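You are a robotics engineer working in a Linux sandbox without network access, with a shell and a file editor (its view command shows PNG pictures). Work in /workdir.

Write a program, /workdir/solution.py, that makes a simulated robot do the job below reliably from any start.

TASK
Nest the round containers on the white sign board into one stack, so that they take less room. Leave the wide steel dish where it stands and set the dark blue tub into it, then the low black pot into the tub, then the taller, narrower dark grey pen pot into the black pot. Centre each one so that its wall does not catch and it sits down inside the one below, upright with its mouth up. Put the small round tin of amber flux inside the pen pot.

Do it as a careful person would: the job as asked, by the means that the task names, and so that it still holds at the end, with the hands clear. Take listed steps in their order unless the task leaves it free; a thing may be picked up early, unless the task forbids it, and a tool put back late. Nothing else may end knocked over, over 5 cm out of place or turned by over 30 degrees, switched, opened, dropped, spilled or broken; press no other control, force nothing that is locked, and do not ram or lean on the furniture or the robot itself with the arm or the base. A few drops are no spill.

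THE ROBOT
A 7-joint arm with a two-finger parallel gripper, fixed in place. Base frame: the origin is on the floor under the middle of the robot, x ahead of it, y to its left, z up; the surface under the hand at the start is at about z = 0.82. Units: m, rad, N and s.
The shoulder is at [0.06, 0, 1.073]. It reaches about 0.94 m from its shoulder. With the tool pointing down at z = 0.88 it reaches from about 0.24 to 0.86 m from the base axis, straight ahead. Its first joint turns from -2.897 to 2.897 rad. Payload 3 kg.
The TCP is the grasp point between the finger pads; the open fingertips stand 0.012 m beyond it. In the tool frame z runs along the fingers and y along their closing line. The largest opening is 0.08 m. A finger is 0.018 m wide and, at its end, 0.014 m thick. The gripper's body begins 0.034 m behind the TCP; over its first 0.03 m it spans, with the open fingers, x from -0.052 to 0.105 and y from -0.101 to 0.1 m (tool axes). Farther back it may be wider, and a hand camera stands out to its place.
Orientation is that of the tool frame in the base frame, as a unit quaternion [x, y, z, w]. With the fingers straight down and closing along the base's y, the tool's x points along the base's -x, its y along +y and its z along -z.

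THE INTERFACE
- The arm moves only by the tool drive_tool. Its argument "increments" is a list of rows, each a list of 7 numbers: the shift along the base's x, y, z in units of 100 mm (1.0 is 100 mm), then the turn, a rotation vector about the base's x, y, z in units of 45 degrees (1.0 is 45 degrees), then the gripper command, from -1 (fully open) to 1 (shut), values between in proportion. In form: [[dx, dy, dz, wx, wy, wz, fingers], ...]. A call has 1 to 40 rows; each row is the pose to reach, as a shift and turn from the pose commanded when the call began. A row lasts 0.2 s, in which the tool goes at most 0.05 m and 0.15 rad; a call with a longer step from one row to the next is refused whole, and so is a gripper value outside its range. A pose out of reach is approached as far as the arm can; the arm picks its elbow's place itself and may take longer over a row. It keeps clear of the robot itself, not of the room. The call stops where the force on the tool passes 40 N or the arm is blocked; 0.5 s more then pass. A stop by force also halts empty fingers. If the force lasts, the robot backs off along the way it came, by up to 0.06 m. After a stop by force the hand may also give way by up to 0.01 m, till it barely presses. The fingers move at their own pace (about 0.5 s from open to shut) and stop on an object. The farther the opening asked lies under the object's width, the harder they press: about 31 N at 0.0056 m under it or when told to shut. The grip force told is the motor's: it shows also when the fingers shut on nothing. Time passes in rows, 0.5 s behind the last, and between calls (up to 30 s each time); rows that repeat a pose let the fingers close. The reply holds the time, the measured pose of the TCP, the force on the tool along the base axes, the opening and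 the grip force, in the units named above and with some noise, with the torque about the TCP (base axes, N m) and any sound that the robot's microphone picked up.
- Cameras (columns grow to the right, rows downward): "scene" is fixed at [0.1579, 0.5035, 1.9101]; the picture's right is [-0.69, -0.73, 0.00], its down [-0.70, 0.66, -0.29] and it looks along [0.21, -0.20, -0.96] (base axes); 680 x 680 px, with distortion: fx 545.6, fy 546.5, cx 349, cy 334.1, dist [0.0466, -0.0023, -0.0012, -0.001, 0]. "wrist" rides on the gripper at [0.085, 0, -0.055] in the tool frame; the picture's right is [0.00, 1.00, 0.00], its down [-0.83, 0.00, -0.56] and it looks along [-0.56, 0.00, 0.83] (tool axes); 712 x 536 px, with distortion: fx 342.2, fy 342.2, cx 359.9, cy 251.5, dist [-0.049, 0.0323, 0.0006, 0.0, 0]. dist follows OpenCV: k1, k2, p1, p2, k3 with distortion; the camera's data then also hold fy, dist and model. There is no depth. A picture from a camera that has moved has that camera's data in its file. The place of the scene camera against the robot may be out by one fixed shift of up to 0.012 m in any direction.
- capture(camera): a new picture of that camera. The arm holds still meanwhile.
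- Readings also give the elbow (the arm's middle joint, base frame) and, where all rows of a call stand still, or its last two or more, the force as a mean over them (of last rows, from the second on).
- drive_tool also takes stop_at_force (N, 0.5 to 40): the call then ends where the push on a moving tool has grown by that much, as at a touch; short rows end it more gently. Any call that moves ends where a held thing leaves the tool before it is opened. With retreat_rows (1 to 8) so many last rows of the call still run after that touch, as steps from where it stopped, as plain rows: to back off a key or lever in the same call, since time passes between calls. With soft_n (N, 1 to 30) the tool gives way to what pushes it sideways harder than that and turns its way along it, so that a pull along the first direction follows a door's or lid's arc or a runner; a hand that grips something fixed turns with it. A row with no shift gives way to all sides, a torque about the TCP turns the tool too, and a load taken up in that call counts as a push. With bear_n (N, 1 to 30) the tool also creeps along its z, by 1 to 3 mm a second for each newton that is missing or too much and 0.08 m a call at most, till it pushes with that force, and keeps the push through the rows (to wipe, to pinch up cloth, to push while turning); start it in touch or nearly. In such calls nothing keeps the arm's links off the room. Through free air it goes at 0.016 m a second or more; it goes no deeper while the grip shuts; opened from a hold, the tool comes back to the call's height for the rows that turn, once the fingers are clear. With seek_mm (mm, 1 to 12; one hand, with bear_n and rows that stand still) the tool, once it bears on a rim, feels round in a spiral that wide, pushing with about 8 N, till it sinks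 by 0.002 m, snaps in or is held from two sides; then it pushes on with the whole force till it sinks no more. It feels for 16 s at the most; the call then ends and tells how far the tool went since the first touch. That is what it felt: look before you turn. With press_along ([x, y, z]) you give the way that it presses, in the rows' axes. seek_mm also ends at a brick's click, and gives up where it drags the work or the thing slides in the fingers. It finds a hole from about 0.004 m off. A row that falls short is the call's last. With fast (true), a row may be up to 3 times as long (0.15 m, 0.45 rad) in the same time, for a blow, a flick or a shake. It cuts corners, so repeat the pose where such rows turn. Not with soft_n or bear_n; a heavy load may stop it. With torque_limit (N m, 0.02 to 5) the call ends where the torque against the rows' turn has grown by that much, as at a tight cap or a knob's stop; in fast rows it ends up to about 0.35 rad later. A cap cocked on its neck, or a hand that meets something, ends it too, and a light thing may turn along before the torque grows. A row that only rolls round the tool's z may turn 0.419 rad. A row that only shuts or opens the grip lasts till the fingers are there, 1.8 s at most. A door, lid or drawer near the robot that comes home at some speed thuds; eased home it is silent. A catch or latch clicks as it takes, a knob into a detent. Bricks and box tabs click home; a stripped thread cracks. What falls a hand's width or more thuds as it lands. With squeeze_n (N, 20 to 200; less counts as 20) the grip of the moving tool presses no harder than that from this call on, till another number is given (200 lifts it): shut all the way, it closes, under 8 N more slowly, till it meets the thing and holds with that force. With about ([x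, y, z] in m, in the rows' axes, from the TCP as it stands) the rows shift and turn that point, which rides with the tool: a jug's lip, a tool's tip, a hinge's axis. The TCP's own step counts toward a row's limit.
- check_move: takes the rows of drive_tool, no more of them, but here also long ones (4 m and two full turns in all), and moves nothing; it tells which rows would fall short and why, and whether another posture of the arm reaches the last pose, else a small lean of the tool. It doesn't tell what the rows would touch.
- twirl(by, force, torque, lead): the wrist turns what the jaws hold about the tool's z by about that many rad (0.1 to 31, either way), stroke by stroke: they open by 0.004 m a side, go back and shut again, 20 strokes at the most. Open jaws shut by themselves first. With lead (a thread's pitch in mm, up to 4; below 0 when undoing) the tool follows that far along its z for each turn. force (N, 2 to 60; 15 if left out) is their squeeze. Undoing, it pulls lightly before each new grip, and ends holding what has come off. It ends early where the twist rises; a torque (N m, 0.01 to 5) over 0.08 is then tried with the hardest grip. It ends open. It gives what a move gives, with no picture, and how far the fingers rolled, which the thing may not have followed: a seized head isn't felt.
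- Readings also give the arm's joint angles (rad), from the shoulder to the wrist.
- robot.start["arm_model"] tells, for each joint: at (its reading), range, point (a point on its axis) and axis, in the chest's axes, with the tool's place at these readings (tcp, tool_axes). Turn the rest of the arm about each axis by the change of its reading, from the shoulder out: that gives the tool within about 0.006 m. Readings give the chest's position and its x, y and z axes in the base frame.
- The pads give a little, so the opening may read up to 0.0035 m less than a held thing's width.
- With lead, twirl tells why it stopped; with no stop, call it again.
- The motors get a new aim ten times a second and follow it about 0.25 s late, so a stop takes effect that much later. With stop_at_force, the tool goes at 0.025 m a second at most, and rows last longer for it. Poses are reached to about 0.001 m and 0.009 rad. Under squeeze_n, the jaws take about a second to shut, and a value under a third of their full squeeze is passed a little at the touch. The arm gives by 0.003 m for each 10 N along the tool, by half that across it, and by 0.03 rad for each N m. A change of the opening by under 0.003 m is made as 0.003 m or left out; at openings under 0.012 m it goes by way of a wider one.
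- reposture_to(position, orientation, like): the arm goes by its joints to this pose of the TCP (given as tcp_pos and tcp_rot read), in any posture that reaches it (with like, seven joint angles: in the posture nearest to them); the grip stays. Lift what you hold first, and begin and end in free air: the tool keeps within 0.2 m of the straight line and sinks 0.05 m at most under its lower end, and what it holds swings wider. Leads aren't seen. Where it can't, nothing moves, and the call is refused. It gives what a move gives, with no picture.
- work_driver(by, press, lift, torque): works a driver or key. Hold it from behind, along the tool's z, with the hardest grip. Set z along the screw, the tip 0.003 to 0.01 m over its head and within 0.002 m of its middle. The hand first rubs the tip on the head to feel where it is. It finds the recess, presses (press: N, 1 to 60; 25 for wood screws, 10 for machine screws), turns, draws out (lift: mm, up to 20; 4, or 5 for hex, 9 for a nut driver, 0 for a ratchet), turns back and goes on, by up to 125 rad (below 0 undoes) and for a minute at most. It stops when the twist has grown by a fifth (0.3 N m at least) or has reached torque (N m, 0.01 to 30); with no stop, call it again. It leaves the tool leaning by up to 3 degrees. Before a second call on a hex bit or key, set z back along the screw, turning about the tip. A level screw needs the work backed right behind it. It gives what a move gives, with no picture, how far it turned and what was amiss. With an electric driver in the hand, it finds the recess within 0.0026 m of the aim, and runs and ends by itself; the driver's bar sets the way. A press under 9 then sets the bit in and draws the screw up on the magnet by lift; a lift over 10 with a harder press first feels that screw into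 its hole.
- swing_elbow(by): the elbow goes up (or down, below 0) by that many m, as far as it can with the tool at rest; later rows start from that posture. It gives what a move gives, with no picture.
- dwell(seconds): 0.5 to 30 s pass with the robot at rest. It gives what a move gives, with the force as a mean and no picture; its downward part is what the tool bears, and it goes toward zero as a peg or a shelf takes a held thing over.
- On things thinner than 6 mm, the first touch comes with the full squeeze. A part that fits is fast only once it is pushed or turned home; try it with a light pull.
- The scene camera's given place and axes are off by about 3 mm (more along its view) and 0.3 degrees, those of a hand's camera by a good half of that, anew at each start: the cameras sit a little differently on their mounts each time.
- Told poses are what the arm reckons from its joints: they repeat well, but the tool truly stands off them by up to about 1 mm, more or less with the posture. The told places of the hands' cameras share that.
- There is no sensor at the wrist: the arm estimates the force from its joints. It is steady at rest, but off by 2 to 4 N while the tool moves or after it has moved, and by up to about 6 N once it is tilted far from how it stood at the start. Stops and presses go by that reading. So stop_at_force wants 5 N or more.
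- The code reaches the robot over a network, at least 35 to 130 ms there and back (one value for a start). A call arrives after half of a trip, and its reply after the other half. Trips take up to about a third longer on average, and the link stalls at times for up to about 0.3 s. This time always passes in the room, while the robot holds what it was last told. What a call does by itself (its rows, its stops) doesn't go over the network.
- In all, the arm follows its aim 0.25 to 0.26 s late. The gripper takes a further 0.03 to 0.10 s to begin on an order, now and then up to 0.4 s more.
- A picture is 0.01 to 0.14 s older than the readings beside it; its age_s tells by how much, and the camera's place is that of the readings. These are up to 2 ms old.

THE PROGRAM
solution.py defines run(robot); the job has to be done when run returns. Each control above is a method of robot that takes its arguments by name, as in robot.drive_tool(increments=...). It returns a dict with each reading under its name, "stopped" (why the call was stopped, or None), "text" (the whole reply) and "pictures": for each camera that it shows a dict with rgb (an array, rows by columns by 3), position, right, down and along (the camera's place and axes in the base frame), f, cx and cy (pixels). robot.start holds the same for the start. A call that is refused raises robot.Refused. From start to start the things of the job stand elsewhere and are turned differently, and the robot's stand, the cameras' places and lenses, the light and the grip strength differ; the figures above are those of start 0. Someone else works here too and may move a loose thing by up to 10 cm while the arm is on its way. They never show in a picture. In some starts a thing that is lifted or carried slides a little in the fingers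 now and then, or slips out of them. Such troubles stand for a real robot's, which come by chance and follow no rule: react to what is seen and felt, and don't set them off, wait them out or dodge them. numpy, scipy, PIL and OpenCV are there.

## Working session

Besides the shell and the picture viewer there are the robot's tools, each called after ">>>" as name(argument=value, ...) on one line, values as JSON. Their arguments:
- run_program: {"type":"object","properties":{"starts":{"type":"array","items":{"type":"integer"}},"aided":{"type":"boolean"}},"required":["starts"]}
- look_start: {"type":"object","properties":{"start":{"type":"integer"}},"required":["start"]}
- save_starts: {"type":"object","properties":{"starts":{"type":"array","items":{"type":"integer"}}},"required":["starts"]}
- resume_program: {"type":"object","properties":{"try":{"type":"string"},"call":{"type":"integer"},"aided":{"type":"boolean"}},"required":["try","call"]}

Start 0 reads:
time: 0.0
tcp_pos: [0.5212, -0.0608, 1.2185]
tcp_rot: [-0.001, 1.0, 0.0, 0.001]
contact_force: [0.0, 0.0, 0.0]
torque: [0.0, 0.0, 0.0]
width: 0.08
grip_force: 0.0
joint angles: [-0.086, -0.302, -0.04, 2.018, -0.01, 1.424, -0.122]
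elbow: [0.045, -0.0018, 1.3989]
chest position: [-0.0001, -0.0001, 1.0731]
chest axes: [[1.0, 0.0004, 0.0], [-0.0004, 1.0, 0.0], [0.0, 0.0, 1.0]]
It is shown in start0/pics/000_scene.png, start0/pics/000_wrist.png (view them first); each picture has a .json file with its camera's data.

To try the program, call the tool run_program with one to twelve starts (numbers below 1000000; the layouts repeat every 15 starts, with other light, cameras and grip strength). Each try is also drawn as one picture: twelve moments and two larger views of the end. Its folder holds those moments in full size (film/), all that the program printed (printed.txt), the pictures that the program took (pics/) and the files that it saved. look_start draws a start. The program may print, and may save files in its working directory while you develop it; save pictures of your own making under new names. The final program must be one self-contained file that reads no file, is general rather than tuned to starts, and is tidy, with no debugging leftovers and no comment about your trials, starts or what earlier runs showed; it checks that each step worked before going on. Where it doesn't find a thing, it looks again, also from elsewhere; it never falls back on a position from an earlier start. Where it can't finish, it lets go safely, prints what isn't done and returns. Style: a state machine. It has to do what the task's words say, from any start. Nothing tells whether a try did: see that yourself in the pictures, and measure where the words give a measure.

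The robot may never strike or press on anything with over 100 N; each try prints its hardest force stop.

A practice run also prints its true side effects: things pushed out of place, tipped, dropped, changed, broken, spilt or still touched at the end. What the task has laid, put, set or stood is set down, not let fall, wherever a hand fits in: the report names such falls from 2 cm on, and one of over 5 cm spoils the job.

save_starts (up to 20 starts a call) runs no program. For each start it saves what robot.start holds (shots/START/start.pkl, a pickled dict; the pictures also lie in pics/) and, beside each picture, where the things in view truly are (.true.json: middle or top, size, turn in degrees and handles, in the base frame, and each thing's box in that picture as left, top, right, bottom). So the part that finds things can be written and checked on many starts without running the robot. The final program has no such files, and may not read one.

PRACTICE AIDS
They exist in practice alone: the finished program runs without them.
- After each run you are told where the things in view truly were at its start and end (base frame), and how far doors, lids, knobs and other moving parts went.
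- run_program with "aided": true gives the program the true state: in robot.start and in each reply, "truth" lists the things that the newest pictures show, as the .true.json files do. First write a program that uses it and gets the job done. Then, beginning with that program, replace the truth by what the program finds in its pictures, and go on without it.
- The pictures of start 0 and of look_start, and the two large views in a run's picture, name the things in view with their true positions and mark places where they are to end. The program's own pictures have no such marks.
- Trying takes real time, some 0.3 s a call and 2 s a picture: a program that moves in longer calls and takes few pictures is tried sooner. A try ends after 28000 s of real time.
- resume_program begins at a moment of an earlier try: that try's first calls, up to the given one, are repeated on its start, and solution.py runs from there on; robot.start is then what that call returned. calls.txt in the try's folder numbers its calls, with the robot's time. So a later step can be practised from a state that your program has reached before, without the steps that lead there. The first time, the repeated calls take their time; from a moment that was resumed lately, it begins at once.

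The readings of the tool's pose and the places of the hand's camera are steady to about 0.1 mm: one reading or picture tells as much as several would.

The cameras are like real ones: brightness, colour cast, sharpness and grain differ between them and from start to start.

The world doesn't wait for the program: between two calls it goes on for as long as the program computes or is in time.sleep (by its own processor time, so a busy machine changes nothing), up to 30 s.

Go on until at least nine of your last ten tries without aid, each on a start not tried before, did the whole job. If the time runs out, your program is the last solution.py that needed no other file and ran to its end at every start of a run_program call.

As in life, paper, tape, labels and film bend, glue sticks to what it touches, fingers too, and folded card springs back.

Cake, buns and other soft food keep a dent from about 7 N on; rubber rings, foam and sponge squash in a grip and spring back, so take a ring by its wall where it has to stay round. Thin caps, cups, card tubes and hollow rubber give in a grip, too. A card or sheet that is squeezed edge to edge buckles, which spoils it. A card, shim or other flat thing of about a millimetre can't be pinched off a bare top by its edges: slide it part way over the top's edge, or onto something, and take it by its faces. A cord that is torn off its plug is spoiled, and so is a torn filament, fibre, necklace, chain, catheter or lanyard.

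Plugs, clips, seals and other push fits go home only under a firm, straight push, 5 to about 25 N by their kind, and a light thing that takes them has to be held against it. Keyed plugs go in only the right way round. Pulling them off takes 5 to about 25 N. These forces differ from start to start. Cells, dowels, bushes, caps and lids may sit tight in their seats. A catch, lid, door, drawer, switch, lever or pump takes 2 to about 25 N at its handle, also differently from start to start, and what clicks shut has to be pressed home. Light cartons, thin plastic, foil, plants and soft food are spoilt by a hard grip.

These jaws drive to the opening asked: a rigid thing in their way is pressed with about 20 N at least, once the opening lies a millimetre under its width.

```bash
cd /workdir; ls -laR . | head -50; cat start0/pics/*.json; nproc; free -g; python3 -c "import cv2,scipy,numpy;print(cv2.__version__,scipy.__version__,numpy.__version__)"; pip list 2>/dev/null
```

```text
.:
total 16
drwxr-xr-x  4 agent agent 4096 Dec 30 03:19 .
drwxr-xr-x 22 root  root  4096 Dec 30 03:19 ..
drwxr-xr-x  2 agent agent 4096 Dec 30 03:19 pics
drwxr-xr-x  3 agent agent 4096 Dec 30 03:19 start0

./pics:
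total 8
drwxr-xr-x 2 agent agent 4096 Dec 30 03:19 .
drwxr-xr-x 4 agent agent 4096 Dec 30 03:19 ..

./start0:
total 12
drwxr-xr-x 3 agent agent 4096 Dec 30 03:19 .
drwxr-xr-x 4 agent agent 4096 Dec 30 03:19 ..
drwxr-xr-x 2 agent agent 4096 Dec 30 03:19 pics

./start0/pics:
total 1200
drwxr-xr-x 2 agent agent   4096 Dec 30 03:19 .
drwxr-xr-x 3 agent agent   4096 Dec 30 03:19 ..
-rw-r--r-- 1 agent agent    276 Jan  1  1970 000_scene.json
-rw-r--r-- 1 agent agent 719862 Jan  1  1970 000_scene.png
-rw-r--r-- 1 agent agent    269 Jan  1  1970 000_wrist.json
-rw-r--r-- 1 agent agent 490686 Jan  1  1970 000_wrist.png
{"position": [0.1579, 0.5035, 1.9101], "right": [-0.6853, -0.7283, 0.0], "down": [-0.6962, 0.6551, -0.2936], "along": [0.2138, -0.2012, -0.9559], "f": 545.6, "cx": 349.0, "cy": 334.1, "fy": 546.5, "dist": [0.0466, -0.0023, -0.0012, -0.001, 0], "model": "radial", "age_s": 0.1}{"position": [0.4361, -0.0605, 1.274], "right": [-0.0021, 1.0, -0.0005], "down": [0.8261, 0.002, 0.5635], "along": [0.5635, 0.0007, -0.8261], "f": 342.2, "cx": 359.9, "cy": 251.5, "fy": 342.2, "dist": [-0.049, 0.0323, 0.0006, 0.0, 0], "model": "radial", "age_s": 0.093}2
               total        used        free      shared  buff/cache   available
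Mem:               3           0           3           0           0           3
Swap:              0           0           0
4.12.0 1.16.1 2.3.5
```

View /workdir/start0/pics/000_scene.png

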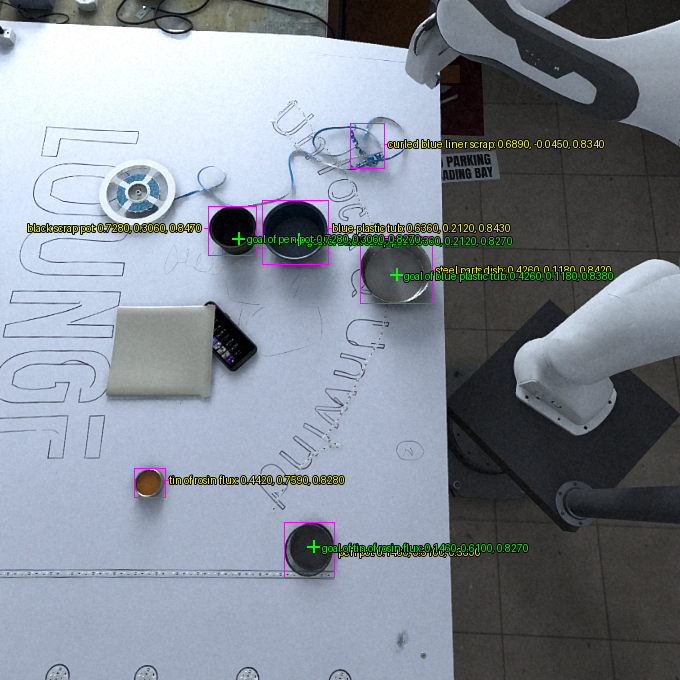

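View /workdir/start0/pics/000_wrist.png

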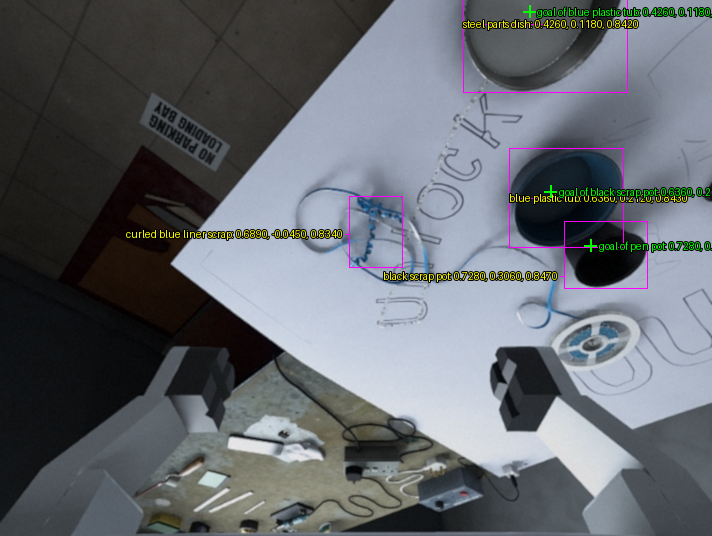

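>>> save_starts(starts=[0,1,2,3,4,5,6,7,8,9,10,11,12,13,14,15,16,17,18,19])

```text
shots/0: start.pkl, pics/000_scene.true.json, pics/000_wrist.true.json
shots/1: start.pkl, pics/000_scene.true.json, pics/000_wrist.true.json
shots/2: start.pkl, pics/000_scene.true.json, pics/000_wrist.true.json
shots/3: start.pkl, pics/000_scene.true.json, pics/000_wrist.true.json
shots/4: start.pkl, pics/000_scene.true.json, pics/000_wrist.true.json
shots/5: start.pkl, pics/000_scene.true.json, pics/000_wrist.true.json
shots/6: start.pkl, pics/000_scene.true.json, pics/000_wrist.true.json
shots/7: start.pkl, pics/000_scene.true.json, pics/000_wrist.true.json
shots/8: start.pkl, pics/000_scene.true.json, pics/000_wrist.true.json
shots/9: start.pkl, pics/000_scene.true.json, pics/000_wrist.true.json
shots/10: start.pkl, pics/000_scene.true.json, pics/000_wrist.true.json
shots/11: start.pkl, pics/000_scene.true.json, pics/000_wrist.true.json
shots/12: start.pkl, pics/000_scene.true.json, pics/000_wrist.true.json
shots/13: start.pkl, pics/000_scene.true.json, pics/000_wrist.true.json
shots/14: start.pkl, pics/000_scene.true.json, pics/000_wrist.true.json
shots/15: start.pkl, pics/000_scene.true.json, pics/000_wrist.true.json
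shots/16: start.pkl, pics/000_scene.true.json, pics/000_wrist.true.json
shots/17: start.pkl, pics/000_scene.true.json, pics/000_wrist.true.json
shots/18: start.pkl, pics/000_scene.true.json, pics/000_wrist.true.json
shots/19: start.pkl, pics/000_scene.true.json, pics/000_wrist.true.json
```

```bash
cd /workdir; ls shots/0 shots/0/pics; cat shots/0/pics/000_scene.true.json; echo; cat shots/0/pics/000_wrist.true.json; python3 -c "
import pickle
s=pickle.load(open('shots/0/start.pkl','rb'))
for k,v in s.items():
    if k=='pictures':
        for c,p in v.items(): print(c,{a:(b if a!='rgb' else b.shape) for a,b in p.items()})
    else: print(k,v)
"
```

```text
shots/0:
pics
start.pkl

shots/0/pics:
000_scene.json
000_scene.png
000_scene.true.json
000_wrist.json
000_wrist.png
000_wrist.true.json
{"time_s": 0.0, "things": [{"name": "blue plastic tub", "centre": [0.636, 0.212, 0.843], "size": [0.14, 0.136, 0.047], "yaw": -45.0, "tilt": 0, "foot_top_z": [0.82, 0.867], "box": [262, 200, 328, 264]}, {"name": "steel parts dish", "centre": [0.426, 0.118, 0.842], "size": [0.15, 0.146, 0.042], "yaw": 177.0, "tilt": 1, "foot_top_z": [0.819, 0.865], "box": [360, 236, 432, 303]}, {"name": "black scrap pot", "centre": [0.728, 0.306, 0.847], "size": [0.1, 0.098, 0.054], "yaw": -46.0, "tilt": 0, "foot_top_z": [0.82, 0.874], "box": [208, 206, 256, 255]}, {"name": "pen pot", "centre": [0.146, 0.61, 0.869], "size": [0.08, 0.08, 0.098], "yaw": -157.0, "tilt": 0, "foot_top_z": [0.82, 0.918], "box": [284, 522, 334, 577]}, {"name": "tin of rosin flux", "centre": [0.442, 0.759, 0.828], "size": [0.052, 0.052, 0.016], "yaw": 101.0, "tilt": 0, "foot_top_z": [0.82, 0.836], "box": [134, 468, 165, 497]}, {"name": "curled blue liner scrap", "centre": [0.689, -0.045, 0.834], "corners": [[0.764, -0.073, 0.837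], [0.676, -0.002, 0.829], [0.644, -0.064, 0.831], [0.761, -0.076, 0.838]], "top_z": 0.852, "own_corners": [[0.764, -0.073, 0.837], [0.689, -0.002, 0.829], [0.69, 0.002, 0.827], [0.76, -0.07, 0.837]], "lies_open": 0.66, "box": [350, 123, 384, 168]}]}
{"time_s": 0.0, "things": [{"name": "blue plastic tub", "centre": [0.636, 0.212, 0.843], "size": [0.14, 0.136, 0.047], "yaw": -45.0, "tilt": 0, "foot_top_z": [0.82, 0.867], "box": [509, 148, 623, 247]}, {"name": "steel parts dish", "centre": [0.426, 0.118, 0.842], "size": [0.15, 0.146, 0.042], "yaw": 177.0, "tilt": 1, "foot_top_z": [0.819, 0.865], "box": [463, -38, 627, 92]}, {"name": "black scrap pot", "centre": [0.728, 0.306, 0.847], "size": [0.1, 0.098, 0.054], "yaw": -46.0, "tilt": 0, "foot_top_z": [0.82, 0.874], "box": [564, 221, 647, 288]}, {"name": "pen pot", "centre": [0.146, 0.61, 0.869], "size": [0.08, 0.08, 0.098], "yaw": -157.0, "tilt": 0, "foot_top_z": [0.82, 0.918]}, {"name": "tin of rosin flux", "centre": [0.442, 0.759, 0.828], "size": [0.052, 0.052, 0.016], "yaw": 101.0, "tilt": 0, "foot_top_z": [0.82, 0.836]}, {"name": "curled blue liner scrap", "centre": [0.689, -0.045, 0.834], "corners": [[0.764, -0.073, 0.837], [0.676, -0.002, 0.829], [0.644, -0.064, 0.831], [0.761, -0.076, 0.838]], "top_z": 0.852, "own_corners": [[0.764, -0.073, 0.837], [0.689, -0.002, 0.829], [0.69, 0.002, 0.827], [0.76, -0.07, 0.837]], "lies_open": 0.66, "box": [349, 196, 402, 267]}]}stopped None
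text time: 0.0
tcp_pos: [0.5212, -0.0608, 1.2185]
tcp_rot: [-0.001, 1.0, 0.0, 0.001]
contact_force: [0.0, 0.0, 0.0]
torque: [0.0, 0.0, 0.0]
width: 0.08
grip_force: 0.0
joint angles: [-0.086, -0.302, -0.04, 2.018, -0.01, 1.424, -0.122]
elbow: [0.045, -0.0018, 1.3989]
chest position: [-0.0001, -0.0001, 1.0731]
chest axes: [[1.0, 0.0004, 0.0], [-0.0004, 1.0, 0.0], [0.0, 0.0, 1.0]]
time 0.0
tcp_pos [0.5212, -0.0608, 1.2185]
tcp_rot [-0.001, 1.0, 0.0, 0.001]
contact_force [0.0, 0.0, 0.0]
torque [0.0, 0.0, 0.0]
width 0.08
grip_force 0.0
joint angles [-0.086, -0.302, -0.04, 2.018, -0.01, 1.424, -0.122]
elbow [0.045, -0.0018, 1.3989]
chest position [-0.0001, -0.0001, 1.0731]
chest axes [[1.0, 0.0004, 0.0], [-0.0004, 1.0, 0.0], [0.0, 0.0, 1.0]]
scene {'position': array([0.1579, 0.5035, 1.9101]), 'right': array([-0.6853, -0.7283,  0.    ]), 'down': array([-0.6962,  0.6551, -0.2936]), 'along': array([ 0.2138, -0.2012, -0.9559]), 'f': 545.6, 'cx': 349.0, 'cy': 334.1, 'fy': 546.5, 'dist': array([ 0.0466, -0.0023, -0.0012, -0.001 ,  0.    ]), 'model': 'radial', 'age_s': 0.1, 'rgb': (680, 680, 3)}
wrist {'position': array([ 0.4361, -0.0605,  1.274 ]), 'right': array([-2.1e-03,  1.0e+00, -5.0e-04]), 'down': array([0.8261, 0.002 , 0.5635]), 'along': array([ 5.635e-01,  7.000e-04, -8.261e-01]), 'f': 342.2, 'cx': 359.9, 'cy': 251.5, 'fy': 342.2, 'dist': array([-0.049 ,  0.0323,  0.0006,  0.    ,  0.    ]), 'model': 'radial', 'age_s': 0.093, 'rgb': (536, 712, 3)}
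arm_model {'at': [-0.08535, -0.30194, -0.03944, 2.01778, -0.01082, 1.42384, -0.12287], 'range': [[-2.86234, 2.86234], [-1.72788, 1.72788], [-2.86234, 2.86234], [0.10472, 3.03687], [-2.86234, 2.86234], [-0.57596, 3.12414], [-3.64774, 2.07694]], 'point': [[0.06, 0.0, 0.0], [0.06, 0.0, 0.0], [-0.0336, 0.008, 0.3017], [0.0445, -0.0019, 0.3262], [0.4334, -0.0503, 0.3523], [0.4334, -0.0503, 0.3523], [0.521, -0.0609, 0.2454]], 'axis': [[0.0, 0.0, 1.0], [0.0852, 0.9964, 0.0], [-0.2962, 0.0253, 0.9548], [0.1226, 0.9924, 0.0117], [0.9822, -0.1196, -0.1447], [0.1211, 0.9926, 0.001], [0.0017, 0.0008, -1.0]], 'slides': [False, False, False, False, False, False, False], 'tcp': [0.5211, -0.0608, 0.1454], 'tool_axes': [[-1.0, -0.0015, -0.0017], [-0.0015, 1.0, 0.0008], [0.0017, 0.0008, -1.0]]}
```

```bash
cd /workdir; python3 -c "
import pickle,cv2,numpy as np
ims=[]
for i in range(15):
    s=pickle.load(open(f'shots/{i}/start.pkl','rb'))
    im=s['pictures']['scene']['rgb'][:,:,::-1].copy()
    cv2.putText(im,str(i),(10,30),0,1,(0,0,255),2)
    ims.append(im)
for k in range(3):
    a=ims[k*6:k*6+6]
    while len(a)<6:a.append(np.zeros_like(a[0]))
    cv2.imwrite(f'/tmp/m{k}.png',np.vstack([np.hstack(a[:3]),np.hstack(a[3:])]))
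"
```

```text
(no output)
```

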